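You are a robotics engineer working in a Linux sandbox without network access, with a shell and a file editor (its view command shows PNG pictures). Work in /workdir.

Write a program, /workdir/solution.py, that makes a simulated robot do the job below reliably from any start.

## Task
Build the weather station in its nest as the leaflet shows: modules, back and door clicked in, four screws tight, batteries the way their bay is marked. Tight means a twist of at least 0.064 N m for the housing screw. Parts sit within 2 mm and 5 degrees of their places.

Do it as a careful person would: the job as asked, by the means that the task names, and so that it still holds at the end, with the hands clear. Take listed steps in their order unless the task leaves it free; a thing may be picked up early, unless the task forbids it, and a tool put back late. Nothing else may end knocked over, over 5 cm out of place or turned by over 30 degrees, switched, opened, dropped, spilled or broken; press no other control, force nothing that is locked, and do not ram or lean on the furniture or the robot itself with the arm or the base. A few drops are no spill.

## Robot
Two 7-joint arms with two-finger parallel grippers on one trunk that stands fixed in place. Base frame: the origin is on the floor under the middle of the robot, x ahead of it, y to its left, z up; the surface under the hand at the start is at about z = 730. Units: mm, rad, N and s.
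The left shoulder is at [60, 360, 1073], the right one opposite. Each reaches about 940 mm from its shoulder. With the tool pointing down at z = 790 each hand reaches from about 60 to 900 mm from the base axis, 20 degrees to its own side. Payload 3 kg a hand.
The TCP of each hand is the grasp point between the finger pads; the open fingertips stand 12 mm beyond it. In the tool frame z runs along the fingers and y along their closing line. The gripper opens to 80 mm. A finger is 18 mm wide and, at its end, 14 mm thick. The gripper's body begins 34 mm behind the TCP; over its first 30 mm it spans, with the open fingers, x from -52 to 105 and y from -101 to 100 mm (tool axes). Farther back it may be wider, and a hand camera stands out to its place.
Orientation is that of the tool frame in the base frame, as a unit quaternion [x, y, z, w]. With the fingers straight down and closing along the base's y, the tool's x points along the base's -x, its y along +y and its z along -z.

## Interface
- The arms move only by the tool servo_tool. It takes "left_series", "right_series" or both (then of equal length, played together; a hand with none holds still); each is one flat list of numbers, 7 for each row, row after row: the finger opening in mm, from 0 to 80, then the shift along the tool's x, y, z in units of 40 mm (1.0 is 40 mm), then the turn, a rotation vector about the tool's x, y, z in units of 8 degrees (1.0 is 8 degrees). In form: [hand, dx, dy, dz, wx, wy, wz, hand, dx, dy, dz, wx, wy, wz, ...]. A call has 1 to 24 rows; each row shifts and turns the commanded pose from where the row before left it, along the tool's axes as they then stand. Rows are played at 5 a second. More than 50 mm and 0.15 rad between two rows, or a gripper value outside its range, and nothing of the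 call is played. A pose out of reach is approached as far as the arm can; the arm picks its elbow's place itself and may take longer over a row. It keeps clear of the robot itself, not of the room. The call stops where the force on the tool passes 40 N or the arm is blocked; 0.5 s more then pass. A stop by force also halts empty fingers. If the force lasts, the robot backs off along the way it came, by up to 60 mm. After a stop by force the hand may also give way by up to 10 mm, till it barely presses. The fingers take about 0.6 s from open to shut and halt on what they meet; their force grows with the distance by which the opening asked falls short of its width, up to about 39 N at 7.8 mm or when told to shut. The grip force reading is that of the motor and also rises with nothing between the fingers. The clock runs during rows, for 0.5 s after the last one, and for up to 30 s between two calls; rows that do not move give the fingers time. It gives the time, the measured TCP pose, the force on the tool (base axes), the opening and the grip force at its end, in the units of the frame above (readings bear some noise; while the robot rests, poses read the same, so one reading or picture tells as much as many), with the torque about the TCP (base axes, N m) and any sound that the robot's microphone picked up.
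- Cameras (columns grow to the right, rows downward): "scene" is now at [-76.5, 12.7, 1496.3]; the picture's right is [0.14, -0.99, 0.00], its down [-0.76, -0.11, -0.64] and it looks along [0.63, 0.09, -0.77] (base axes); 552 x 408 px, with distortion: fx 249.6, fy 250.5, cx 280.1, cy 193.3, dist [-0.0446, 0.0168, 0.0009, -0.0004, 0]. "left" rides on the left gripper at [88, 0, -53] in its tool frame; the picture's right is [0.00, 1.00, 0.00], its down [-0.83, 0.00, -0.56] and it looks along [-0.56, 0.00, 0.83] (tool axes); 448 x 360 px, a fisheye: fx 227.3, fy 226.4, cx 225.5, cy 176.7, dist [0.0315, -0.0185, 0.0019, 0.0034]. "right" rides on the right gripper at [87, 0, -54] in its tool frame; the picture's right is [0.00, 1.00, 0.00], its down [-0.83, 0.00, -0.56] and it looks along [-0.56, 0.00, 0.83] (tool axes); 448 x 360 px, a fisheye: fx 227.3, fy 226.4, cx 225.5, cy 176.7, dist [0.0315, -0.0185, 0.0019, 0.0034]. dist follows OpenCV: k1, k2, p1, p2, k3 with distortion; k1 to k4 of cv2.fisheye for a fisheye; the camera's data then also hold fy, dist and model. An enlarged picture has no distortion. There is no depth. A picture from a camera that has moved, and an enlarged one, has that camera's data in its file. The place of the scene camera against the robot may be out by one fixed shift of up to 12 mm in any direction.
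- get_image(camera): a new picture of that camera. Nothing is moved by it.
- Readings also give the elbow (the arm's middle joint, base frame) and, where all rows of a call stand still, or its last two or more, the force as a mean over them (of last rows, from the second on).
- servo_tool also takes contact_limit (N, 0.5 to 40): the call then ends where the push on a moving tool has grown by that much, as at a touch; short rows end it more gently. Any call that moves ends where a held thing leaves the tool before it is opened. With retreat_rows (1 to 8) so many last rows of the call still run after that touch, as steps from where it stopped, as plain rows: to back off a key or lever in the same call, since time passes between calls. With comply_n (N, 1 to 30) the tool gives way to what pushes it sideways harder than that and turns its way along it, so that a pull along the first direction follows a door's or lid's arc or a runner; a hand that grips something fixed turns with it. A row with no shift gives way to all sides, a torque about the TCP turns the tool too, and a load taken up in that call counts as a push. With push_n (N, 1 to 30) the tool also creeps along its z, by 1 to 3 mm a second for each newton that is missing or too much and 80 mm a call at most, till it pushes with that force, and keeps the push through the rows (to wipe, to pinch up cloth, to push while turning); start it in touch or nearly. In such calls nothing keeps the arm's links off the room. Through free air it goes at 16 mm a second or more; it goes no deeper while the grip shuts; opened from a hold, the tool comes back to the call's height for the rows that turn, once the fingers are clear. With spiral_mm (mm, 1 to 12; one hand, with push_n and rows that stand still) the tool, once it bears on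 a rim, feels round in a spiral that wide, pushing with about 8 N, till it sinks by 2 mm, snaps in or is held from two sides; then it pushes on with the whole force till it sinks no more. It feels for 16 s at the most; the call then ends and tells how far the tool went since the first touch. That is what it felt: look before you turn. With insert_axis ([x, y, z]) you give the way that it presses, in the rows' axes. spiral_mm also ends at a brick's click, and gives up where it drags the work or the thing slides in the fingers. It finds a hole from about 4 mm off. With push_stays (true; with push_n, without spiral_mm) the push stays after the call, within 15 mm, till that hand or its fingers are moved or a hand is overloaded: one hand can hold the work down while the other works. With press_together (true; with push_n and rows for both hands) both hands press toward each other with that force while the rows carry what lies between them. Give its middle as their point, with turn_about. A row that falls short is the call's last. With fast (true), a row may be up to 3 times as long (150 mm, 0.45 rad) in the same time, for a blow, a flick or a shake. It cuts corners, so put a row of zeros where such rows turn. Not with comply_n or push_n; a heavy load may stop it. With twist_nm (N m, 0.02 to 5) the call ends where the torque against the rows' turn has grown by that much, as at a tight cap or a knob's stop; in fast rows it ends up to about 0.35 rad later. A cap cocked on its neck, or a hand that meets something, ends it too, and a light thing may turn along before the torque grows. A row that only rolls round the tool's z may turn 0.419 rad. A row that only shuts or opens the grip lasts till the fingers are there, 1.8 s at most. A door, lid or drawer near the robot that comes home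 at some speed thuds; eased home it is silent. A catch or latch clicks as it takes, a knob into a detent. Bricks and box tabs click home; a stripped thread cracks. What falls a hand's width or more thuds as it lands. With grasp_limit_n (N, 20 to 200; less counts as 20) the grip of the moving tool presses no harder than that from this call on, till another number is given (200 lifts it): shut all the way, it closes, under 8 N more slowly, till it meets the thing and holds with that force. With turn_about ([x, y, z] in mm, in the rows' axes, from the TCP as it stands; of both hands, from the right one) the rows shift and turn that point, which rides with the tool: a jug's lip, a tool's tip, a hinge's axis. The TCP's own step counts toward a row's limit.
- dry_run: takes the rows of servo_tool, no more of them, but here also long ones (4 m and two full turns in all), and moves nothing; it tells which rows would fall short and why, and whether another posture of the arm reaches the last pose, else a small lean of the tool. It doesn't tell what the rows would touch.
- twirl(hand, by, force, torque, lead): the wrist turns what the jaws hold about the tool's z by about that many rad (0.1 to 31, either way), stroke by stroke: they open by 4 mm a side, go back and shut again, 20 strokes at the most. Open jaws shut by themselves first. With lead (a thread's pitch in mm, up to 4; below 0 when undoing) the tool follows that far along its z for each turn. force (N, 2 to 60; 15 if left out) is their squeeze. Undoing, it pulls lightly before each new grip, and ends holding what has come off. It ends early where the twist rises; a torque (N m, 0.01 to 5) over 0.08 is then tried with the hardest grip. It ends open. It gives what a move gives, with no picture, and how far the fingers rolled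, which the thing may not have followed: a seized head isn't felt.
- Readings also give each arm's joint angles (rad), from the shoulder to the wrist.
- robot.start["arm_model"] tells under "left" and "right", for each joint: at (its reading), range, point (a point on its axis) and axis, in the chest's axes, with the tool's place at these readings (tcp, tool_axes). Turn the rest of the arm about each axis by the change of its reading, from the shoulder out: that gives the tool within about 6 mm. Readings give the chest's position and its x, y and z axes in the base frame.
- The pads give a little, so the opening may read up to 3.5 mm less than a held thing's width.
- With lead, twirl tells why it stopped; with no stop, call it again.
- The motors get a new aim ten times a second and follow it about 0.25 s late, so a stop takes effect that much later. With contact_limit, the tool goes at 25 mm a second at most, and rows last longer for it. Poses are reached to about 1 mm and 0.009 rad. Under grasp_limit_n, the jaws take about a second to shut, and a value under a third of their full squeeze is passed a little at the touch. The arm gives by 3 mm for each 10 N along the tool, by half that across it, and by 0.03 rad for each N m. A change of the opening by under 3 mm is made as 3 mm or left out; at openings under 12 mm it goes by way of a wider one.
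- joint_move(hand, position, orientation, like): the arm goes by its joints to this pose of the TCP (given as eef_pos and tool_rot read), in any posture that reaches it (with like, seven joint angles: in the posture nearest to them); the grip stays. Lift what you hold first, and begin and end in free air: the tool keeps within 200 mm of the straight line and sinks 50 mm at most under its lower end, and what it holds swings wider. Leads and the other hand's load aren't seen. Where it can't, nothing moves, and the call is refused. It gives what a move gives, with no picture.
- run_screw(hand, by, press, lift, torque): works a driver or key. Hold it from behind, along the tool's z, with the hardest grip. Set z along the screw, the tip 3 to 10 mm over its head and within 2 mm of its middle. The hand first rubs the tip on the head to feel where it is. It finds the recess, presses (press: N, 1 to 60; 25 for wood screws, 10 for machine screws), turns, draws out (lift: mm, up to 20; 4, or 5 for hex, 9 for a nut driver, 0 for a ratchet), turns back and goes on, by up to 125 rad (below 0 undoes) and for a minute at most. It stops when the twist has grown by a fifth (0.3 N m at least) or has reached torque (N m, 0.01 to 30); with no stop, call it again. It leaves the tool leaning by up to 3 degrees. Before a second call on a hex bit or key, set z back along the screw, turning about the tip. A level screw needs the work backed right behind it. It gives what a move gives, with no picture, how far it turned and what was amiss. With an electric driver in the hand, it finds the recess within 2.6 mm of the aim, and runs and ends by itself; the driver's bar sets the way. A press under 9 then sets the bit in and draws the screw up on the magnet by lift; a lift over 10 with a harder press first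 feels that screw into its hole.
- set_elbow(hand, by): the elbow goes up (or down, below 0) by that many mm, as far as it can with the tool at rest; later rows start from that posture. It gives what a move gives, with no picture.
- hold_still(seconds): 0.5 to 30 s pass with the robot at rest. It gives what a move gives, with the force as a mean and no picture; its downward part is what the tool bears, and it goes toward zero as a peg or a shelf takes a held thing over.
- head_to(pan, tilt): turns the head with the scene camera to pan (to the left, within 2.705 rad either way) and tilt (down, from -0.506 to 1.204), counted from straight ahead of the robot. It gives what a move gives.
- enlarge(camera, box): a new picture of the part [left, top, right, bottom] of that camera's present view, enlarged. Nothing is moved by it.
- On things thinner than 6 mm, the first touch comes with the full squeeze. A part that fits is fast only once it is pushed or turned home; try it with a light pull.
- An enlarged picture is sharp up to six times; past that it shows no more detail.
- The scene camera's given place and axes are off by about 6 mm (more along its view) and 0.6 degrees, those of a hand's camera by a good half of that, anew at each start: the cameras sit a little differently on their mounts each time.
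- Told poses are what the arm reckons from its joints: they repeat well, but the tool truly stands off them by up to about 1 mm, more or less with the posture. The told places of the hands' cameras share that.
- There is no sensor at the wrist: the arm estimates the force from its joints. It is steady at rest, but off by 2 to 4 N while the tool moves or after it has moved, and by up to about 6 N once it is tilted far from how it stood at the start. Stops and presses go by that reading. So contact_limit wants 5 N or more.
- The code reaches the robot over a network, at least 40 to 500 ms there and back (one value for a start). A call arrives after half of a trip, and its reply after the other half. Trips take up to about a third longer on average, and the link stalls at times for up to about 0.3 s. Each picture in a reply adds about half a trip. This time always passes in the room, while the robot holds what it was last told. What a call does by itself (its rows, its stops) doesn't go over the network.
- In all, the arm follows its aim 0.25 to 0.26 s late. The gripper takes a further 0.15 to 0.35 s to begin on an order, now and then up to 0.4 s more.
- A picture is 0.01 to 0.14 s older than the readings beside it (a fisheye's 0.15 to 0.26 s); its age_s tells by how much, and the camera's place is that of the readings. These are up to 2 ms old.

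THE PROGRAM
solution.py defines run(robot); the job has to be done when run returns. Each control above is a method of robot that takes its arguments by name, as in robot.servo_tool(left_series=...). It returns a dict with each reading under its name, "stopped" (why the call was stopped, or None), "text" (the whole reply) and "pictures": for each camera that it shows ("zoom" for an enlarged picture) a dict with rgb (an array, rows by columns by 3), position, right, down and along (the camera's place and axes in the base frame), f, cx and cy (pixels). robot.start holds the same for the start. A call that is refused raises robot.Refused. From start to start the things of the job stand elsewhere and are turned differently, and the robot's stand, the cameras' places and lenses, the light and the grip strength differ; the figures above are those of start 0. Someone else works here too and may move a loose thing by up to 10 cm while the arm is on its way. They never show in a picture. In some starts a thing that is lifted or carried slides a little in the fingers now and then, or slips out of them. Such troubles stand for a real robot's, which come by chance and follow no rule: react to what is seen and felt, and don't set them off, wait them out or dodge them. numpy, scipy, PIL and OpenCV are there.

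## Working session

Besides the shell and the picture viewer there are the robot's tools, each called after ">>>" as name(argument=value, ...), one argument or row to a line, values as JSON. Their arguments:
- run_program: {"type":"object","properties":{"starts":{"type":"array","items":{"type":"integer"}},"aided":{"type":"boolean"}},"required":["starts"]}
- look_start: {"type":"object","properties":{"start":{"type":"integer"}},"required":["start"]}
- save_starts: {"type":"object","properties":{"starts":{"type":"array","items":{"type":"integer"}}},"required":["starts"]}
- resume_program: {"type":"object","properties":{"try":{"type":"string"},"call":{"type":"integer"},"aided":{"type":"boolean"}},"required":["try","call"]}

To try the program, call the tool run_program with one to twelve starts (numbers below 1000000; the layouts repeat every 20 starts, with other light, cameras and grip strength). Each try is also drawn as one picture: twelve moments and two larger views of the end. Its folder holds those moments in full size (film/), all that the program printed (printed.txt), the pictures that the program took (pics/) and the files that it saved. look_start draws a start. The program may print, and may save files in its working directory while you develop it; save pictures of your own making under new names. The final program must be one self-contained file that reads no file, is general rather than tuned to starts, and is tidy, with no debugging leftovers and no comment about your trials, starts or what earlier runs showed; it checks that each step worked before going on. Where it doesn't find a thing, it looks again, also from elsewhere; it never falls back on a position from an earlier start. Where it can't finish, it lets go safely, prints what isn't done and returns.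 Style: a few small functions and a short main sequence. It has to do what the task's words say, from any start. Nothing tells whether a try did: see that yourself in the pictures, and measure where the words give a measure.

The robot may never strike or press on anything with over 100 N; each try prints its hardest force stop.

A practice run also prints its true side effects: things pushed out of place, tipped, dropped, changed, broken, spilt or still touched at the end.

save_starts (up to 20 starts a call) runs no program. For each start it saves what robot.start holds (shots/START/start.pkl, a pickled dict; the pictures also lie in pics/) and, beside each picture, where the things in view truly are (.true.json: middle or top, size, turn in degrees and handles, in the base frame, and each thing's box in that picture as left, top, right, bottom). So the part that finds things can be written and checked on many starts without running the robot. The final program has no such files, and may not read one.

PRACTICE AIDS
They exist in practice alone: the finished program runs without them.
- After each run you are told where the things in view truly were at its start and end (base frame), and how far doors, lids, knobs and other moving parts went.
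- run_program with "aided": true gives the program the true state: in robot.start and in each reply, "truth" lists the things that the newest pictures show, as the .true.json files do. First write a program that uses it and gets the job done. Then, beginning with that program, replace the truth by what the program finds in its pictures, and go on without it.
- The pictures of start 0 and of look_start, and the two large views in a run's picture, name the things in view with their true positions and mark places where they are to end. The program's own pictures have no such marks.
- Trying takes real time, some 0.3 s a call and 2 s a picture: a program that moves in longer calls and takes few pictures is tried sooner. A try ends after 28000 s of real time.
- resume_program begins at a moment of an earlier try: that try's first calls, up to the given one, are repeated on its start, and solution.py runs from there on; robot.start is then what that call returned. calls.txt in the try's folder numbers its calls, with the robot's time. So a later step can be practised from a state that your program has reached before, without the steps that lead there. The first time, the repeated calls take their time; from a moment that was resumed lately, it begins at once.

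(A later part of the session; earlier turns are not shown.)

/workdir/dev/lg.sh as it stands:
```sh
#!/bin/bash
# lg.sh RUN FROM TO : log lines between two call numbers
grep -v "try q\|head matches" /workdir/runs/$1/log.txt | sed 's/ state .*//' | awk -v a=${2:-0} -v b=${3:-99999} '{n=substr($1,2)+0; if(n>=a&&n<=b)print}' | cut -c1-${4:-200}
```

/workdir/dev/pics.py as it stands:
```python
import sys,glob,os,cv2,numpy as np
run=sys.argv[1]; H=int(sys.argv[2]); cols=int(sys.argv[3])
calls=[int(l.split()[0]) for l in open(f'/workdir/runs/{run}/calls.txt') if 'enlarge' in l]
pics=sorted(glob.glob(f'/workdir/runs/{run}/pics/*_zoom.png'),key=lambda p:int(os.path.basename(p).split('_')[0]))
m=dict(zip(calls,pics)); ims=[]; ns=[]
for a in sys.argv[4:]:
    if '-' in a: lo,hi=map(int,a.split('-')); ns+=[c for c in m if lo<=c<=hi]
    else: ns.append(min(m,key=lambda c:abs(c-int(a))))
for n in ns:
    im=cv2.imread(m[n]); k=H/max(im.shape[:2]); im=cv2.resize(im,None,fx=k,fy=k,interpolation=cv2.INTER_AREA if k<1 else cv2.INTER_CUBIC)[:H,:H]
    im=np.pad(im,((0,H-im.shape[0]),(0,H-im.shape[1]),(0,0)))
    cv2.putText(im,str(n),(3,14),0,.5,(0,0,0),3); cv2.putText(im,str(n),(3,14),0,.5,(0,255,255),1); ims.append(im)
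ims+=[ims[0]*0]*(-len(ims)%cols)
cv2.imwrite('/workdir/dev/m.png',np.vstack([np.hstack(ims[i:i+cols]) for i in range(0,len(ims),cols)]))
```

>>> run_program(
  starts=[744,745,748,757,750,740,743,751,753,754,758,759],
  aided=true,
)

```text
start 744: the program ran to its end; ended at 5741 s after 3429 calls; force stops 0; side effects: none; picture: runs/073_start744/film.png
truly, at the start (base frame, mm): display glass middle [566.0, 250.0, 747.0], turned -90.0 degrees; backlight panel middle [650.0, 250.0, 747.0], turned -90.0 degrees; speaker middle [673.0, -385.0, 745.0], turned -90.0 degrees; main board middle [768.0, -295.0, 752.0], turned -90.0 degrees; key block middle [644.0, -337.0, 749.0], turned -179.0 degrees; radio module middle [799.0, -1.0, 745.0], turned -24.0 degrees; pressure module middle [781.0, -404.0, 744.0], turned 37.0 degrees; station back housing middle [768.0, 255.0, 750.0], turned -90.0 degrees; battery door middle [583.0, -260.0, 749.0], turned -90.0 degrees; black and copper battery middle [706.0, -259.0, 745.0], turned 107.0 degrees; black and copper battery middle [584.0, -423.0, 745.0], turned 148.0 degrees; screw rack middle [568.0, 50.0, 743.0], turned 0.0 degrees; cross screwdriver middle [518.0, -110.0, 753.0], turned -90.0 degrees; battery cradle middle [573.0, -365.0, 742.0], turned -90.0 degrees; station front housing middle [668.0, -25.0, 761.0], turned -90.0 degrees; light blue kit board middle [648.0, -25.0, 734.0], turned -90.0 degrees
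truly, at the end (base frame, mm): display glass middle [668.0, -11.0, 750.0], turned -91.0 degrees; backlight panel middle [668.0, -11.0, 753.0], turned -91.0 degrees; speaker middle [667.0, -122.0, 756.0], turned 179.0 degrees; main board middle [668.0, -29.0, 763.0], turned -90.0 degrees; key block middle [668.0, -28.0, 770.0], turned 90.0 degrees; radio module middle [667.0, -57.0, 766.0], turned -91.0 degrees; pressure module middle [667.0, -85.0, 765.0], turned -1.0 degrees; station back housing middle [668.0, -26.0, 768.0], turned -90.0 degrees; housing screw middle [686.0, 80.0, 776.0], turned 131.0 degrees; housing screw middle [650.0, 80.0, 776.0], turned -46.0 degrees; battery door middle [668.0, 41.0, 781.0], turned -90.0 degrees; black and copper battery middle [677.0, 41.0, 770.0], turned -90.0 degrees; black and copper battery middle [659.0, 41.0, 770.0], turned -90.0 degrees; battery cradle middle [573.0, -365.0, 742.0], turned -90.0 degrees; cover rest middle [584.0, -259.0, 742.0], turned -90.0 degrees; blue plug middle [724.0, -500.0, 736.0], turned 0.0 degrees
#817 k8 Trying again: the fingers have no room at the screw.
#1042 k10 Trying again: the fingers have no room at the screw.
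#1067 k10 Trying again: the fingers have no room at the screw.
#1355 k11 Trying again: the fingers have no room at the screw.
#1384 k11 Trying again: the fingers have no room at the screw.
#1544 k11 Trying again: the fingers have no room at the screw.
#1692 k11 Trying again: the fingers have no room at the screw.
#1721 k11 Trying again: the fingers have no room at the screw.
#1794 k11 Trying again: the fingers have no room at the screw.
#1865 k11 Trying again: the fingers have no room at the screw.
#2017 k11 Trying again: the fingers have no room at the screw.
#2101 k11 Trying again: the fingers have no room at the screw.
#2270 k11 Trying again: the fingers have no room at the screw.
#2574 k12 Trying again: the right hand was stopped: injected drop.
#2598 k12 Trying again: the screwdriver is no longer where it was.
#2620 k12 Trying again: the screwdriver is no longer where it was.
#2643 k12 Trying again: the screwdriver is no longer where it was.
#2662 k12 Trying again: the screwdriver is no longer where it was.
#2696 k12 Trying again: the fingers have no room at the screwdriver.
#2732 k12 Trying again: the fingers have no room at the screwdriver.
#2769 k12 Trying again: the fingers have no room at the screwdriver.
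#2884 k12 Trying again: the station is not where it was.
#3428 k15 The weather station is built.
#3429 k15 real 5519 s, cpu 840 s, sim 5741 s

start 745: the program ran to its end; ended at 3170 s after 1805 calls; force stops 2, the hardest at 40 N; side effects: none; picture: runs/073_start745/film.png
truly, at the start (base frame, mm): display glass middle [566.0, 200.0, 747.0], turned -90.0 degrees; backlight panel middle [650.0, 200.0, 747.0], turned -90.0 degrees; speaker middle [701.0, -419.0, 745.0], turned 100.0 degrees; main board middle [768.0, -345.0, 752.0], turned -90.0 degrees; key block middle [673.0, -375.0, 749.0], turned -90.0 degrees; radio module middle [806.0, -80.0, 745.0], turned -81.0 degrees; pressure module middle [630.0, -497.0, 736.0], turned -70.0 degrees; station back housing middle [830.0, 264.0, 748.0], turned 176.0 degrees; housing screw middle [568.0, 51.0, 750.0], turned -90.0 degrees; housing screw middle [558.0, -146.0, 741.0], turned 116.0 degrees; housing screw middle [564.0, -108.0, 741.0], turned 177.0 degrees; housing screw middle [592.0, -4.0, 741.0], turned -112.0 degrees; battery door middle [583.0, -310.0, 749.0], turned -90.0 degrees; black and copper battery middle [633.0, -320.0, 745.0], turned -115.0 degrees; black and copper battery middle [524.0, -315.0, 745.0], turned 122.0 degrees; battery cradle middle [573.0, -415.0, 742.0], turned -90.0 degrees
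truly, at the end (base frame, mm): display glass middle [668.0, -60.0, 750.0], turned -90.0 degrees; backlight panel middle [667.0, -60.0, 753.0], turned -90.0 degrees; speaker middle [668.0, -171.0, 756.0], turned 8.0 degrees; main board middle [668.0, -78.0, 763.0], turned -90.0 degrees; key block middle [667.0, -77.0, 770.0], turned -90.0 degrees; radio module middle [668.0, -106.0, 766.0], turned -89.0 degrees; pressure module middle [668.0, -134.0, 765.0], turned -90.0 degrees; station back housing middle [668.0, -75.0, 768.0], turned -90.0 degrees; housing screw middle [685.0, 31.0, 776.0], turned -4.0 degrees; housing screw middle [649.0, 31.0, 776.0], turned -114.0 degrees; battery door middle [668.0, -8.0, 781.0], turned -90.0 degrees; black and copper battery middle [677.0, -8.0, 770.0], turned -90.0 degrees; black and copper battery middle [658.0, -8.0, 770.0], turned -90.0 degrees; battery cradle middle [573.0, -415.0, 742.0], turned -90.0 degrees; cover rest middle [583.0, -310.0, 742.0], turned -90.0 degrees; blue plug middle [724.0, -550.0, 736.0], turned 0.0 degrees
#340 k3 Trying again: the right hand was stopped: stopped in row 4 (right hand): the held thing left the tool; the commanded pose is now the measured one.
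#617 k6 Trying again: the right hand was stopped: stopped in row 2 (right hand): the force on the tool passed its limit at 40 N (the readings are from after the stop); the commanded pose is now the measured one.
#628 k6 Trying again: the right hand was stopped: stopped in row 2 (right hand): the force on the tool passed its limit at 40 N (the readings are from after the stop); the commanded pose is now the measured one.
#1303 k12 Trying again: the right hand was stopped: injected drop.
#1327 k12 Trying again: the screwdriver is no longer where it was.
#1349 k12 Trying again: the screwdriver is no longer where it was.
#1804 k15 The weather station is built.
#1805 k15 real 3310 s, cpu 316 s, sim 3170 s

start 748: the program ran to its end; ended at 4082 s after 2069 calls; force stops 0; side effects: none; picture: runs/073_start748/film.png
truly, at the start (base frame, mm): display glass middle [566.0, 200.0, 747.0], turned -90.0 degrees; backlight panel middle [650.0, 200.0, 747.0], turned -90.0 degrees; speaker middle [702.0, -443.0, 745.0], turned -71.0 degrees; main board middle [768.0, -345.0, 752.0], turned -90.0 degrees; key block middle [644.0, -380.0, 749.0], turned -76.0 degrees; radio module middle [799.0, -105.0, 745.0], turned 54.0 degrees; pressure module middle [506.0, -499.0, 737.0], turned 100.0 degrees; station back housing middle [768.0, 205.0, 750.0], turned -90.0 degrees; housing screw middle [582.0, -95.0, 741.0], turned -90.0 degrees; battery door middle [583.0, -310.0, 749.0], turned -90.0 degrees; black and copper battery middle [509.0, -356.0, 745.0], turned -130.0 degrees; black and copper battery middle [711.0, -389.0, 745.0], turned -88.0 degrees; screw rack middle [568.0, 0.0, 743.0], turned 0.0 degrees; station front housing middle [668.0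, -75.0, 761.0], turned -90.0 degrees; assembly nest middle [668.0, -75.0, 746.0], turned -90.0 degrees; light blue kit board middle [648.0, -75.0, 734.0], turned -90.0 degrees
truly, at the end (base frame, mm): display glass middle [668.0, -59.0, 750.0], turned -90.0 degrees; backlight panel middle [668.0, -59.0, 753.0], turned -90.0 degrees; speaker middle [668.0, -172.0, 756.0], turned -122.0 degrees; main board middle [668.0, -78.0, 763.0], turned -90.0 degrees; key block middle [668.0, -77.0, 770.0], turned -90.0 degrees; radio module middle [668.0, -106.0, 766.0], turned -90.0 degrees; pressure module middle [668.0, -134.0, 765.0], turned 90.0 degrees; station back housing middle [668.0, -75.0, 768.0], turned -90.0 degrees; housing screw middle [686.0, 31.0, 776.0], turned -20.0 degrees; housing screw middle [640.0, -171.0, 776.0], turned -89.0 degrees; housing screw middle [650.0, 31.0, 776.0], turned -7.0 degrees; battery door middle [668.0, -8.0, 781.0], turned -90.0 degrees; black and copper battery middle [677.0, -8.0, 770.0], turned -89.0 degrees; black and copper battery middle [659.0, -8.0, 770.0], turned -90.0 degrees; battery cradle middle [573.0, -415.0, 742.0], turned -90.0 degrees; cover rest middle [583.0, -310.0, 742.0], turned -90.0 degrees
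#758 k8 Trying again: the screw is no longer where it was.
#1152 k12 Trying again: the right hand was stopped: injected drop.
#1183 k12 Trying again: the fingers have no room at the screwdriver.
#1219 k12 Trying again: the fingers have no room at the screwdriver.
#1250 k12 Trying again: the fingers have no room at the screwdriver.
#1349 k12 Trying again: the fingers have no room at the screwdriver.
#1383 k12 Trying again: the fingers have no room at the screwdriver.
#1419 k12 Trying again: the fingers have no room at the screwdriver.
#1501 k12 Trying again: the screwdriver has slid in the fingers.
#1807 k12 Trying again: the fingers have no room at the battery.
#2068 k15 The weather station is built.
#2069 k15 real 4013 s, cpu 422 s, sim 4082 s

start 757: the program ran to its end; ended at 2559 s after 1624 calls; force stops 0; side effects: none; picture: runs/073_start757/film.png
truly, at the start (base frame, mm): display glass middle [516.0, 400.0, 747.0], turned -90.0 degrees; backlight panel middle [600.0, 400.0, 747.0], turned -90.0 degrees; speaker middle [623.0, -235.0, 745.0], turned -90.0 degrees; main board middle [718.0, -145.0, 752.0], turned -90.0 degrees; key block middle [603.0, -191.0, 749.0], turned -126.0 degrees; radio module middle [724.0, 158.0, 745.0], turned 54.0 degrees; pressure module middle [547.0, -29.0, 744.0], turned -121.0 degrees; station back housing middle [718.0, 405.0, 750.0], turned -90.0 degrees; housing screw middle [516.0, 54.0, 741.0], turned -67.0 degrees; housing screw middle [544.0, 207.0, 741.0], turned -92.0 degrees; housing screw middle [518.0, 183.0, 750.0], turned -90.0 degrees; housing screw middle [538.0, 59.0, 741.0], turned 81.0 degrees; battery door middle [533.0, -110.0, 749.0], turned -90.0 degrees; black and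 copper battery middle [466.0, -246.0, 745.0], turned 132.0 degrees; black and copper battery middle [465.0, -142.0, 745.0], turned 108.0 degrees; battery cradle middle [523.0, -215.0, 742.0], turned -90.0 degrees
truly, at the end (base frame, mm): display glass middle [619.0, 140.0, 750.0], turned -90.0 degrees; backlight panel middle [619.0, 140.0, 753.0], turned -90.0 degrees; speaker middle [618.0, 29.0, 756.0], turned -152.0 degrees; main board middle [619.0, 122.0, 763.0], turned -90.0 degrees; key block middle [619.0, 123.0, 770.0], turned -90.0 degrees; radio module middle [619.0, 94.0, 766.0], turned -90.0 degrees; pressure module middle [618.0, 66.0, 765.0], turned -90.0 degrees; station back housing middle [619.0, 125.0, 768.0], turned -90.0 degrees; housing screw middle [647.0, 29.0, 776.0], turned 174.0 degrees; housing screw middle [637.0, 231.0, 776.0], turned -98.0 degrees; housing screw middle [601.0, 231.0, 776.0], turned -103.0 degrees; battery door middle [619.0, 192.0, 781.0], turned -90.0 degrees; black and copper battery middle [610.0, 192.0, 770.0], turned -90.0 degrees; black and copper battery middle [628.0, 192.0, 770.0], turned -89.0 degrees; glass rest middle [558.0, 400.0, 742.0], turned -90.0 degrees; shield roof middle [695.0, 598.0, 738.0], turned -90.0 degrees
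#770 k8 Trying again: the fingers have no room at the screw.
#1243 k12 Trying again: the right hand was stopped: injected drop.
#1623 k15 The weather station is built.
#1624 k15 real 2740 s, cpu 261 s, sim 2559 s

start 750: the program ran to its end; ended at 3807 s after 1935 calls; force stops 0; side effects: none; picture: runs/073_start750/film.png
truly, at the start (base frame, mm): display glass middle [516.0, 200.0, 747.0], turned -90.0 degrees; backlight panel middle [600.0, 200.0, 747.0], turned -90.0 degrees; speaker middle [638.0, -421.0, 745.0], turned 41.0 degrees; main board middle [718.0, -345.0, 752.0], turned -90.0 degrees; key block middle [623.0, -375.0, 749.0], turned -90.0 degrees; radio module middle [640.0, -478.0, 745.0], turned 89.0 degrees; pressure module middle [735.0, -178.0, 744.0], turned -56.0 degrees; station back housing middle [718.0, 205.0, 750.0], turned -90.0 degrees; housing screw middle [529.0, -196.0, 741.0], turned -114.0 degrees; housing screw middle [539.0, -103.0, 741.0], turned -126.0 degrees; battery door middle [533.0, -310.0, 749.0], turned -90.0 degrees; black and copper battery middle [455.0, -294.0, 745.0], turned 8.0 degrees; black and copper battery middle [583.0, -474.0, 745.0], turned 163.0 degrees; cover rest middle [533.0, -310.0, 742.0], turned -90.0 degrees; battery cradle middle [523.0, -415.0, 742.0], turned -90.0 degrees; glass rest middle [558.0, 200.0, 742.0], turned -90.0 degrees
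truly, at the end (base frame, mm): display glass middle [618.0, -59.0, 750.0], turned -90.0 degrees; backlight panel middle [618.0, -59.0, 753.0], turned -90.0 degrees; speaker middle [618.0, -171.0, 756.0], turned -50.0 degrees; main board middle [618.0, -77.0, 763.0], turned -89.0 degrees; key block middle [617.0, -76.0, 770.0], turned -89.0 degrees; radio module middle [618.0, -105.0, 766.0], turned -90.0 degrees; pressure module middle [618.0, -133.0, 765.0], turned 1.0 degrees; station back housing middle [618.0, -74.0, 768.0], turned -90.0 degrees; housing screw middle [635.0, 32.0, 776.0], turned -79.0 degrees; housing screw middle [646.0, -170.0, 776.0], turned -99.0 degrees; housing screw middle [599.0, 32.0, 776.0], turned -165.0 degrees; housing screw middle [590.0, -170.0, 776.0], turned -49.0 degrees; battery door middle [618.0, -7.0, 781.0], turned -90.0 degrees; black and copper battery middle [627.0, -7.0, 770.0], turned -90.0 degrees; black and copper battery middle [608.0, -7.0, 770.0], turned -90.0 degrees; battery cradle middle [523.0, -415.0, 742.0], turned -90.0 degrees
#1097 k12 Trying again: the right hand was stopped: injected drop.
#1122 k12 Trying again: the screwdriver is no longer where it was.
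#1143 k12 Trying again: the screwdriver is no longer where it was.
#1202 k12 Trying again: the screwdriver is no longer where it was.
#1273 k12 Trying again: the fingers have no room at the screwdriver.
#1308 k12 Trying again: the fingers have no room at the screwdriver.
#1420 k12 Trying again: the station is not where it was.
#1934 k15 The weather station is built.
#1935 k15 real 3938 s, cpu 426 s, sim 3807 s

start 740: the program ran to its end; ended at 4609 s after 2318 calls; force stops 0; side effects: none; picture: runs/073_start740/film.png
truly, at the start (base frame, mm): display glass middle [466.0, 350.0, 747.0], turned -90.0 degrees; backlight panel middle [550.0, 350.0, 747.0], turned -90.0 degrees; speaker middle [563.0, -278.0, 745.0], turned -109.0 degrees; main board middle [668.0, -195.0, 752.0], turned -90.0 degrees; key block middle [606.0, -220.0, 749.0], turned 24.0 degrees; radio module middle [673.0, -63.0, 745.0], turned -158.0 degrees; pressure module middle [626.0, -79.0, 744.0], turned 35.0 degrees; station back housing middle [668.0, 355.0, 750.0], turned -90.0 degrees; housing screw middle [468.0, 201.0, 750.0], turned -90.0 degrees; housing screw middle [461.0, -21.0, 741.0], turned 53.0 degrees; housing screw middle [472.0, 28.0, 741.0], turned 149.0 degrees; housing screw middle [484.0, -34.0, 741.0], turned 178.0 degrees; battery door middle [483.0, -160.0, 749.0], turned -90.0 degrees; black and copper battery middle [477.0, -90.0, 745.0], turned 123.0 degrees; black and copper battery middle [619.0, -320.0, 745.0], turned 78.0 degrees; glass rest middle [508.0, 350.0, 742.0], turned -90.0 degrees
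truly, at the end (base frame, mm): display glass middle [568.0, 92.0, 750.0], turned -90.0 degrees; backlight panel middle [568.0, 92.0, 753.0], turned -90.0 degrees; speaker middle [569.0, -20.0, 756.0], turned -114.0 degrees; main board middle [568.0, 74.0, 763.0], turned -90.0 degrees; key block middle [568.0, 76.0, 770.0], turned 90.0 degrees; radio module middle [568.0, 46.0, 766.0], turned -90.0 degrees; pressure module middle [568.0, 18.0, 765.0], turned 1.0 degrees; station back housing middle [568.0, 77.0, 768.0], turned -90.0 degrees; housing screw middle [550.0, 183.0, 777.0], turned 52.0 degrees; housing screw middle [597.0, -19.0, 777.0], turned -76.0 degrees; housing screw middle [541.0, -19.0, 777.0], turned -94.0 degrees; housing screw middle [586.0, 183.0, 777.0], turned 127.0 degrees; battery door middle [483.0, -160.0, 749.0], turned -90.0 degrees; black and copper battery middle [474.0, -91.0, 745.0], turned 124.0 degrees; black and copper battery middle [619.0, -320.0, 745.0], turned 78.0 degrees; glass rest middle [508.0, 350.0, 742.0], turned -90.0 degrees
#271 k2 Trying again: the speaker was not gripped.
#1134 k12 Trying again: the right hand was stopped: injected drop.
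#1159 k12 Trying again: the screwdriver is no longer where it was.
#1180 k12 Trying again: the screwdriver is no longer where it was.
#1214 k12 Trying again: the fingers have no room at the screwdriver.
#1252 k12 Trying again: the fingers have no room at the screwdriver.
#1291 k12 Trying again: the fingers have no room at the screwdriver.
#1376 k12 Trying again: the screwdriver can't be brought to lie well.
#1460 k12 Trying again: the screwdriver can't be brought to lie well.
#1544 k12 Trying again: the screwdriver can't be brought to lie well.
#1630 k12 Trying again: the screwdriver can't be brought to lie well.
#1713 k12 Trying again: the screwdriver can't be brought to lie well.
#1800 k12 Trying again: the screwdriver can't be brought to lie well.
#1883 k12 Trying again: the screwdriver can't be brought to lie well.
#1966 k12 Trying again: the screwdriver can't be brought to lie well.
#2048 k12 Trying again: the screwdriver can't be brought to lie well.
#2132 k12 Trying again: the screwdriver can't be brought to lie well.
#2232 k12 Trying again: the fingers have no room at the screwdriver.
#2317 k12 Trying again: the screwdriver can't be brought to lie well.
#2317 k12 Stopped, because it went wrong again and again. Not done: the screws; the batteries and the door; squaring up.
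#2318 k12 real 4996 s, cpu 1233 s, sim 4609 s

start 743: the program ran to its end; ended at 3011 s after 1697 calls; force stops 1, the hardest at 49 N; side effects: none; picture: runs/073_start743/film.png
truly, at the start (base frame, mm): display glass middle [516.0, 200.0, 747.0], turned -90.0 degrees; backlight panel middle [600.0, 200.0, 747.0], turned -90.0 degrees; speaker middle [638.0, -434.0, 745.0], turned -113.0 degrees; main board middle [718.0, -345.0, 752.0], turned -90.0 degrees; key block middle [592.0, -415.0, 749.0], turned -157.0 degrees; radio module middle [733.0, -68.0, 745.0], turned 61.0 degrees; pressure module middle [443.0, -310.0, 744.0], turned -33.0 degrees; station back housing middle [718.0, 205.0, 750.0], turned -90.0 degrees; housing screw middle [518.0, 51.0, 750.0], turned -90.0 degrees; housing screw middle [518.0, 17.0, 750.0], turned -90.0 degrees; housing screw middle [521.0, -137.0, 741.0], turned -173.0 degrees; housing screw middle [534.0, -98.0, 741.0], turned -123.0 degrees; battery door middle [533.0, -310.0, 749.0], turned -90.0 degrees; black and copper battery middle [504.0, -482.0, 745.0], turned 176.0 degrees; black and copper battery middle [581.0, -304.0, 745.0], turned -76.0 degrees; battery cradle middle [523.0, -415.0, 742.0], turned -90.0 degrees
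truly, at the end (base frame, mm): display glass middle [618.0, -60.0, 750.0], turned -90.0 degrees; backlight panel middle [618.0, -60.0, 753.0], turned -90.0 degrees; speaker middle [618.0, -173.0, 756.0], turned 155.0 degrees; main board middle [618.0, -78.0, 763.0], turned -90.0 degrees; key block middle [617.0, -77.0, 770.0], turned -90.0 degrees; radio module middle [618.0, -106.0, 766.0], turned -90.0 degrees; station back housing middle [618.0, -76.0, 768.0], turned -90.0 degrees; housing screw middle [636.0, 30.0, 776.0], turned 179.0 degrees; housing screw middle [600.0, 30.0, 776.0], turned -39.0 degrees; housing screw middle [591.0, -172.0, 776.0], turned 126.0 degrees; housing screw middle [647.0, -171.0, 776.0], turned -52.0 degrees; battery door middle [618.0, -9.0, 781.0], turned -90.0 degrees; black and copper battery middle [609.0, -9.0, 770.0], turned -89.0 degrees; battery cradle middle [523.0, -415.0, 742.0], turned -90.0 degrees; cover rest middle [533.0, -310.0, 742.0], turned -90.0 degrees; blue plug middle [674.0, -550.0, 736.0], turned 0.0 degrees
#1171 k12 Trying again: the right hand was stopped: injected drop.
#1196 k12 Trying again: the screwdriver is no longer where it was.
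#1217 k12 Trying again: the screwdriver is no longer where it was.
#1226 k12 Trying again: the right hand was stopped: stopped in row 4 (right hand): the force on the tool passed its limit at 49 N (the readings are from after the stop); the commanded pose is now the measured one.
#1235 k12 Trying again: the right hand was stopped: stopped in row 2 (right hand): the force on the tool changed by as much as was asked; the commanded pose now lies on the row's line, as far along as the tool got.
#1257 k12 Trying again: the screwdriver is no longer where it was.
#1696 k15 The weather station is built.
#1697 k15 real 3227 s, cpu 334 s, sim 3011 s

start 751: the program ran to its end; ended at 2451 s after 1539 calls; force stops 0; side effects: none; picture: runs/073_start751/film.png
truly, at the start (base frame, mm): display glass middle [516.0, 350.0, 747.0], turned -90.0 degrees; backlight panel middle [600.0, 350.0, 747.0], turned -90.0 degrees; speaker middle [561.0, -217.0, 745.0], turned 8.0 degrees; main board middle [718.0, -195.0, 752.0], turned -90.0 degrees; key block middle [642.0, -266.0, 749.0], turned -128.0 degrees; radio module middle [443.0, -173.0, 745.0], turned 69.0 degrees; pressure module middle [531.0, -105.0, 744.0], turned -27.0 degrees; station back housing middle [718.0, 355.0, 750.0], turned -90.0 degrees; battery door middle [533.0, -160.0, 749.0], turned -90.0 degrees; black and copper battery middle [554.0, -349.0, 742.0], turned 61.0 degrees; black and copper battery middle [700.0, -307.0, 745.0], turned 67.0 degrees; battery cradle middle [523.0, -265.0, 742.0], turned -90.0 degrees; cover rest middle [533.0, -160.0, 742.0], turned -90.0 degrees; screw rack middle [518.0, 150.0, 743.0], turned 0.0 degrees; glass rest middle [558.0, 350.0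, 742.0], turned -90.0 degrees; circuit board rest middle [718.0, -195.0, 742.0], turned -90.0 degrees
truly, at the end (base frame, mm): display glass middle [615.0, 76.0, 750.0], turned -90.0 degrees; backlight panel middle [615.0, 76.0, 753.0], turned -90.0 degrees; speaker middle [616.0, -36.0, 756.0], turned -67.0 degrees; main board middle [615.0, 58.0, 763.0], turned -90.0 degrees; key block middle [615.0, 60.0, 770.0], turned -90.0 degrees; radio module middle [615.0, 30.0, 766.0], turned -90.0 degrees; pressure module middle [615.0, 2.0, 765.0], turned 0.0 degrees; station back housing middle [615.0, 61.0, 768.0], turned -90.0 degrees; battery door middle [527.0, -171.0, 749.0], turned -97.0 degrees; black and copper battery middle [558.0, -351.0, 742.0], turned 61.0 degrees; black and copper battery middle [605.0, 128.0, 770.0], turned -90.0 degrees; glass rest middle [558.0, 350.0, 742.0], turned -90.0 degrees; battery cradle middle [523.0, -265.0, 742.0], turned -90.0 degrees; shield roof middle [695.0, 548.0, 738.0], turned -90.0 degrees; blue plug middle [674.0, -400.0, 736.0], turned 0.0 degrees; spacer middle [684.0, 650.0, 743.0], turned -90.0 degrees
#1128 k12 Trying again: the right hand was stopped: injected drop.
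#1153 k12 Trying again: the screwdriver is no longer where it was.
#1174 k12 Trying again: the screwdriver is no longer where it was.
#1195 k12 Trying again: the screwdriver is no longer where it was.
#1258 k12 Trying again: the station is not where it was.
#1539 k13 Stopped, because the battery lies where no hand can take it. Not done: the batteries and the door; squaring up.
#1539 k13 real 2707 s, cpu 271 s, sim 2450 s

start 753: the program ran to its end; ended at 2194 s after 1463 calls; force stops 0; side effects: none; picture: runs/073_start753/film.png
truly, at the start (base frame, mm): display glass middle [466.0, 400.0, 747.0], turned -90.0 degrees; backlight panel middle [550.0, 400.0, 747.0], turned -90.0 degrees; speaker middle [564.0, -251.0, 745.0], turned 79.0 degrees; main board middle [668.0, -145.0, 752.0], turned -90.0 degrees; key block middle [547.0, -175.0, 749.0], turned 135.0 degrees; radio module middle [519.0, -298.0, 742.0], turned 132.0 degrees; pressure module middle [396.0, -207.0, 744.0], turned 173.0 degrees; station back housing middle [668.0, 405.0, 750.0], turned -90.0 degrees; housing screw middle [468.0, 251.0, 750.0], turned -90.0 degrees; housing screw middle [484.0, 103.0, 741.0], turned -123.0 degrees; housing screw middle [477.0, 59.0, 741.0], turned -79.0 degrees; housing screw middle [468.0, 149.0, 750.0], turned -90.0 degrees; battery door middle [483.0, -110.0, 749.0], turned -90.0 degrees; black and copper battery middle [415.0, -147.0, 745.0], turned 102.0 degrees; black and copper battery middle [594.0, -126.0, 745.0], turned 161.0 degrees; circuit board rest middle [668.0, -145.0, 742.0], turned -90.0 degrees
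truly, at the end (base frame, mm): display glass middle [567.0, 140.0, 750.0], turned -90.0 degrees; backlight panel middle [567.0, 140.0, 753.0], turned -90.0 degrees; speaker middle [567.0, 29.0, 756.0], turned 34.0 degrees; main board middle [567.0, 123.0, 763.0], turned -90.0 degrees; key block middle [567.0, 123.0, 770.0], turned 90.0 degrees; radio module middle [567.0, 95.0, 766.0], turned -90.0 degrees; station back housing middle [567.0, 125.0, 768.0], turned -90.0 degrees; housing screw middle [585.0, 231.0, 776.0], turned -107.0 degrees; housing screw middle [549.0, 231.0, 776.0], turned -56.0 degrees; housing screw middle [539.0, 29.0, 776.0], turned -89.0 degrees; housing screw middle [595.0, 29.0, 776.0], turned -108.0 degrees; battery door middle [567.0, 192.0, 781.0], turned -90.0 degrees; black and copper battery middle [576.0, 192.0, 770.0], turned -90.0 degrees; black and copper battery middle [558.0, 192.0, 770.0], turned -91.0 degrees; glass rest middle [508.0, 400.0, 742.0], turned -90.0 degrees; shield roof middle [645.0, 598.0, 738.0], turned -90.0 degrees
#1104 k12 Trying again: the right hand was stopped: injected drop.
#1462 k15 The weather station is built.
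#1463 k15 real 2388 s, cpu 203 s, sim 2194 s

start 754: the program ran to its end; ended at 3766 s after 1778 calls; force stops 1, the hardest at 53 N; side effects: none; picture: runs/073_start754/film.png
truly, at the start (base frame, mm): display glass middle [466.0, 300.0, 747.0], turned -90.0 degrees; backlight panel middle [550.0, 300.0, 747.0], turned -90.0 degrees; speaker middle [573.0, -335.0, 745.0], turned -90.0 degrees; main board middle [668.0, -245.0, 752.0], turned -90.0 degrees; key block middle [573.0, -275.0, 749.0], turned -90.0 degrees; radio module middle [471.0, -149.0, 745.0], turned -119.0 degrees; pressure module middle [403.0, -221.0, 744.0], turned -116.0 degrees; station back housing middle [668.0, 305.0, 750.0], turned -90.0 degrees; housing screw middle [491.0, 94.0, 741.0], turned 144.0 degrees; housing screw middle [460.0, -3.0, 741.0], turned -171.0 degrees; battery door middle [483.0, -210.0, 749.0], turned -90.0 degrees; black and copper battery middle [370.0, -275.0, 745.0], turned 85.0 degrees; black and copper battery middle [403.0, -361.0, 745.0], turned -13.0 degrees; glass rest middle [508.0, 300.0, 742.0], turned -90.0 degrees; battery cradle middle [473.0, -315.0, 742.0], turned -90.0 degrees; cover rest middle [483.0, -210.0, 742.0], turned -90.0 degrees
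truly, at the end (base frame, mm): display glass middle [568.0, 38.0, 750.0], turned -90.0 degrees; backlight panel middle [568.0, 38.0, 753.0], turned -90.0 degrees; speaker middle [568.0, -73.0, 756.0], turned -167.0 degrees; main board middle [568.0, 21.0, 763.0], turned -90.0 degrees; key block middle [567.0, 21.0, 770.0], turned -90.0 degrees; radio module middle [568.0, -7.0, 766.0], turned -90.0 degrees; pressure module middle [568.0, -35.0, 765.0], turned -89.0 degrees; station back housing middle [568.0, 24.0, 768.0], turned -90.0 degrees; housing screw middle [586.0, 130.0, 776.0], turned -142.0 degrees; housing screw middle [540.0, -72.0, 776.0], turned 92.0 degrees; housing screw middle [550.0, 130.0, 776.0], turned 111.0 degrees; battery door middle [568.0, 91.0, 781.0], turned -90.0 degrees; black and copper battery middle [577.0, 91.0, 770.0], turned -90.0 degrees; battery cradle middle [473.0, -315.0, 742.0], turned -90.0 degrees; glass rest middle [508.0, 300.0, 742.0], turned -90.0 degrees; blue plug middle [624.0, -450.0, 736.0], turned 0.0 degrees
#1022 k11 Trying again: the fingers have no room at the screw.
#1138 k12 Trying again: the right hand was stopped: injected drop.
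#1153 k12 Trying again: the right hand was stopped: stopped in row 2 (right hand): the force on the tool passed its limit at 53 N (the readings are from after the stop); the commanded pose is now the measured one.
#1237 k12 Trying again: the screwdriver is no longer where it was.
#1588 k14 Trying again: the right hand was stopped: injected drop.
#1776 k15 The weather station is built.
#1778 k15 real 3670 s, cpu 344 s, sim 3766 s

start 758: the program ran to its end; ended at 2420 s after 1535 calls; force stops 0; side effects: none; picture: runs/073_start758/film.png
truly, at the start (base frame, mm): display glass middle [566.0, 400.0, 747.0], turned -90.0 degrees; backlight panel middle [650.0, 400.0, 747.0], turned -90.0 degrees; speaker middle [664.0, -239.0, 745.0], turned 85.0 degrees; main board middle [768.0, -145.0, 752.0], turned -90.0 degrees; key block middle [673.0, -175.0, 749.0], turned -90.0 degrees; radio module middle [785.0, 50.0, 745.0], turned -94.0 degrees; pressure module middle [702.0, -107.0, 744.0], turned 115.0 degrees; station back housing middle [768.0, 405.0, 750.0], turned -90.0 degrees; housing screw middle [568.0, 251.0, 750.0], turned -90.0 degrees; housing screw middle [568.0, 217.0, 750.0], turned -90.0 degrees; housing screw middle [572.0, 33.0, 741.0], turned -129.0 degrees; housing screw middle [568.0, 149.0, 750.0], turned -90.0 degrees; battery door middle [583.0, -110.0, 749.0], turned -90.0 degrees; black and copper battery middle [633.0, -315.0, 737.0], turned 164.0 degrees; black and copper battery middle [558.0, -314.0, 737.0], turned -135.0 degrees; cover rest middle [583.0, -110.0, 742.0], turned -90.0 degrees
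truly, at the end (base frame, mm): display glass middle [668.0, 136.0, 750.0], turned -90.0 degrees; backlight panel middle [668.0, 136.0, 753.0], turned -90.0 degrees; speaker middle [668.0, 23.0, 756.0], turned 24.0 degrees; main board middle [668.0, 117.0, 763.0], turned -90.0 degrees; key block middle [668.0, 118.0, 770.0], turned -90.0 degrees; radio module middle [668.0, 89.0, 766.0], turned -90.0 degrees; pressure module middle [668.0, 61.0, 765.0], turned 179.0 degrees; station back housing middle [669.0, 120.0, 768.0], turned -90.0 degrees; housing screw middle [687.0, 226.0, 777.0], turned 43.0 degrees; housing screw middle [696.0, 24.0, 777.0], turned 72.0 degrees; housing screw middle [640.0, 25.0, 777.0], turned 65.0 degrees; housing screw middle [651.0, 227.0, 777.0], turned 78.0 degrees; battery door middle [583.0, -110.0, 749.0], turned -90.0 degrees; black and copper battery middle [633.0, -315.0, 737.0], turned 164.0 degrees; black and copper battery middle [558.0, -314.0, 737.0], turned -135.0 degrees; glass rest middle [608.0, 400.0, 742.0], turned -90.0 degrees
#701 k7 Trying again: the back is not fast in its seat.
#1243 k12 Trying again: the right hand was stopped: injected drop.
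#1268 k12 Trying again: the screwdriver is no longer where it was.
#1535 k12 Stopped, because the screwdriver lies where no hand can take it. Not done: the screws; the batteries and the door; squaring up.
#1535 k12 real 2877 s, cpu 530 s, sim 2420 s

start 759: the program ran to its end; ended at 4247 s after 2328 calls; force stops 1, the hardest at 40 N; side effects: none; picture: runs/073_start759/film.png
truly, at the start (base frame, mm): display glass middle [516.0, 250.0, 747.0], turned -90.0 degrees; backlight panel middle [600.0, 250.0, 747.0], turned -90.0 degrees; speaker middle [623.0, -385.0, 745.0], turned -90.0 degrees; main board middle [718.0, -295.0, 752.0], turned -90.0 degrees; key block middle [594.0, -324.0, 749.0], turned -148.0 degrees; radio module middle [763.0, 64.0, 745.0], turned -79.0 degrees; pressure module middle [423.0, -405.0, 744.0], turned 159.0 degrees; station back housing middle [718.0, 255.0, 750.0], turned -90.0 degrees; battery door middle [533.0, -260.0, 749.0], turned -90.0 degrees; black and copper battery middle [743.0, -182.0, 745.0], turned 78.0 degrees; black and copper battery middle [458.0, -279.0, 745.0], turned 31.0 degrees; battery cradle middle [523.0, -365.0, 742.0], turned -90.0 degrees; screw rack middle [518.0, 50.0, 743.0], turned 0.0 degrees; cover rest middle [533.0, -260.0, 742.0], turned -90.0 degrees; cross screwdriver middle [468.0, -110.0, 753.0], turned -90.0 degrees; station front housing middle [618.0, -25.0, 761.0], turned -90.0 degrees
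truly, at the end (base frame, mm): display glass middle [618.0, -11.0, 750.0], turned -90.0 degrees; backlight panel middle [618.0, -11.0, 753.0], turned -90.0 degrees; speaker middle [618.0, -123.0, 756.0], turned 180.0 degrees; main board middle [618.0, -29.0, 763.0], turned -90.0 degrees; key block middle [617.0, -28.0, 770.0], turned -90.0 degrees; radio module middle [618.0, -57.0, 766.0], turned -90.0 degrees; pressure module middle [618.0, -85.0, 765.0], turned -91.0 degrees; station back housing middle [618.0, -26.0, 768.0], turned -90.0 degrees; housing screw middle [600.0, 80.0, 776.0], turned -106.0 degrees; housing screw middle [636.0, 80.0, 776.0], turned -5.0 degrees; battery door middle [618.0, 41.0, 781.0], turned -90.0 degrees; black and copper battery middle [609.0, 41.0, 770.0], turned -92.0 degrees; black and copper battery middle [627.0, 41.0, 770.0], turned -90.0 degrees; battery cradle middle [523.0, -365.0, 742.0], turned -90.0 degrees; blue plug middle [674.0, -500.0, 736.0], turned 0.0 degrees; cover rest middle [533.0, -260.0, 742.0], turned -90.0 degrees
#1096 k12 Trying again: the right hand was stopped: injected drop.
#1127 k12 Trying again: the fingers have no room at the screwdriver.
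#1153 k12 Trying again: the fingers have no room at the screwdriver.
#1181 k12 Trying again: the fingers have no room at the screwdriver.
#1239 k12 Trying again: the fingers have no room at the screwdriver.
#1273 k12 Trying again: the fingers have no room at the screwdriver.
#1309 k12 Trying again: the fingers have no room at the screwdriver.
#1366 k12 Trying again: the fingers have no room at the screwdriver.
#1402 k12 Trying again: the fingers have no room at the screwdriver.
#1438 k12 Trying again: the fingers have no room at the screwdriver.
#1456 k12 Trying again: the right hand was stopped: stopped in row 2 (right hand): the force on the tool passed its limit at 40 N (the readings are from after the stop); the commanded pose is now the measured one.
#1513 k12 Trying again: the fingers have no room at the screwdriver.
#1549 k12 Trying again: the fingers have no room at the screwdriver.
#1584 k12 Trying again: the fingers have no room at the screwdriver.
#1641 k12 Trying again: the fingers have no room at the screwdriver.
#1678 k12 Trying again: the fingers have no room at the screwdriver.
#1714 k12 Trying again: the fingers have no room at the screwdriver.
#2052 k14 Trying again: the right hand was stopped: injected drop.
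#2247 k15 Trying again: the station is not back in its place.
#2327 k15 The weather station is built.
#2328 k15 real 4182 s, cpu 501 s, sim 4247 s
```

```bash
cd /workdir; dev/lg.sh 073_start751 1510 1545 200; python3 dev/pics.py 073_start751 450 4 1520-1539
```

```text
#1511 2416s     servo_tool right  [607.5, 128.7, 791.1] F [0.4, 0.1, 5.2] T [0.14, 0.18, 0.06] heard: snap
#1511 2416s   lower right left 0.6 err [-0.1  0.3  0.6] [ 0.1 -0.2  0.1] [606.9 128.7 790.2] lean[ 0.5 -0.1] yaw0 F [0.4, 0.1, 5.2]
#1512 2417s MOUNT 13 battery
#1525 2429s   hand matches 0.21[816. 538.] 0.18[816. 563.] 0.15[710. 683.] 0.13[772. 587.]
#1529 2433s   identify left BATTERY s0.21 q0.33 [806.1 538.7 763.2] lean[88.7 -1.5] yaw2.6 TRUE d=[201.1 410.3  -6.8] yaw-90.0 tilt13
#1533 2438s   identify left BATTERY s0.18 q0.07 [802.9 557.4 765.4] lean[-95.3   7.6] yaw176.2 TRUE d=[198.  429.7  -4.6] yaw-90.0 tilt13
#1537 2445s   identify left BATTERY s0.15 q0.55 [710.4 683.6 745.4] lean[89.   4.5] yaw2.9 TRUE d=[105.4 555.3 -24.6] yaw-90.0 tilt13
#1539 2450s PRINT Stopped, because the battery lies where no hand can take it. Not done: the batteries and the door; squaring up.
#1539 2450s PRINT real 2707 s, cpu 271 s, sim 2450 s
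```

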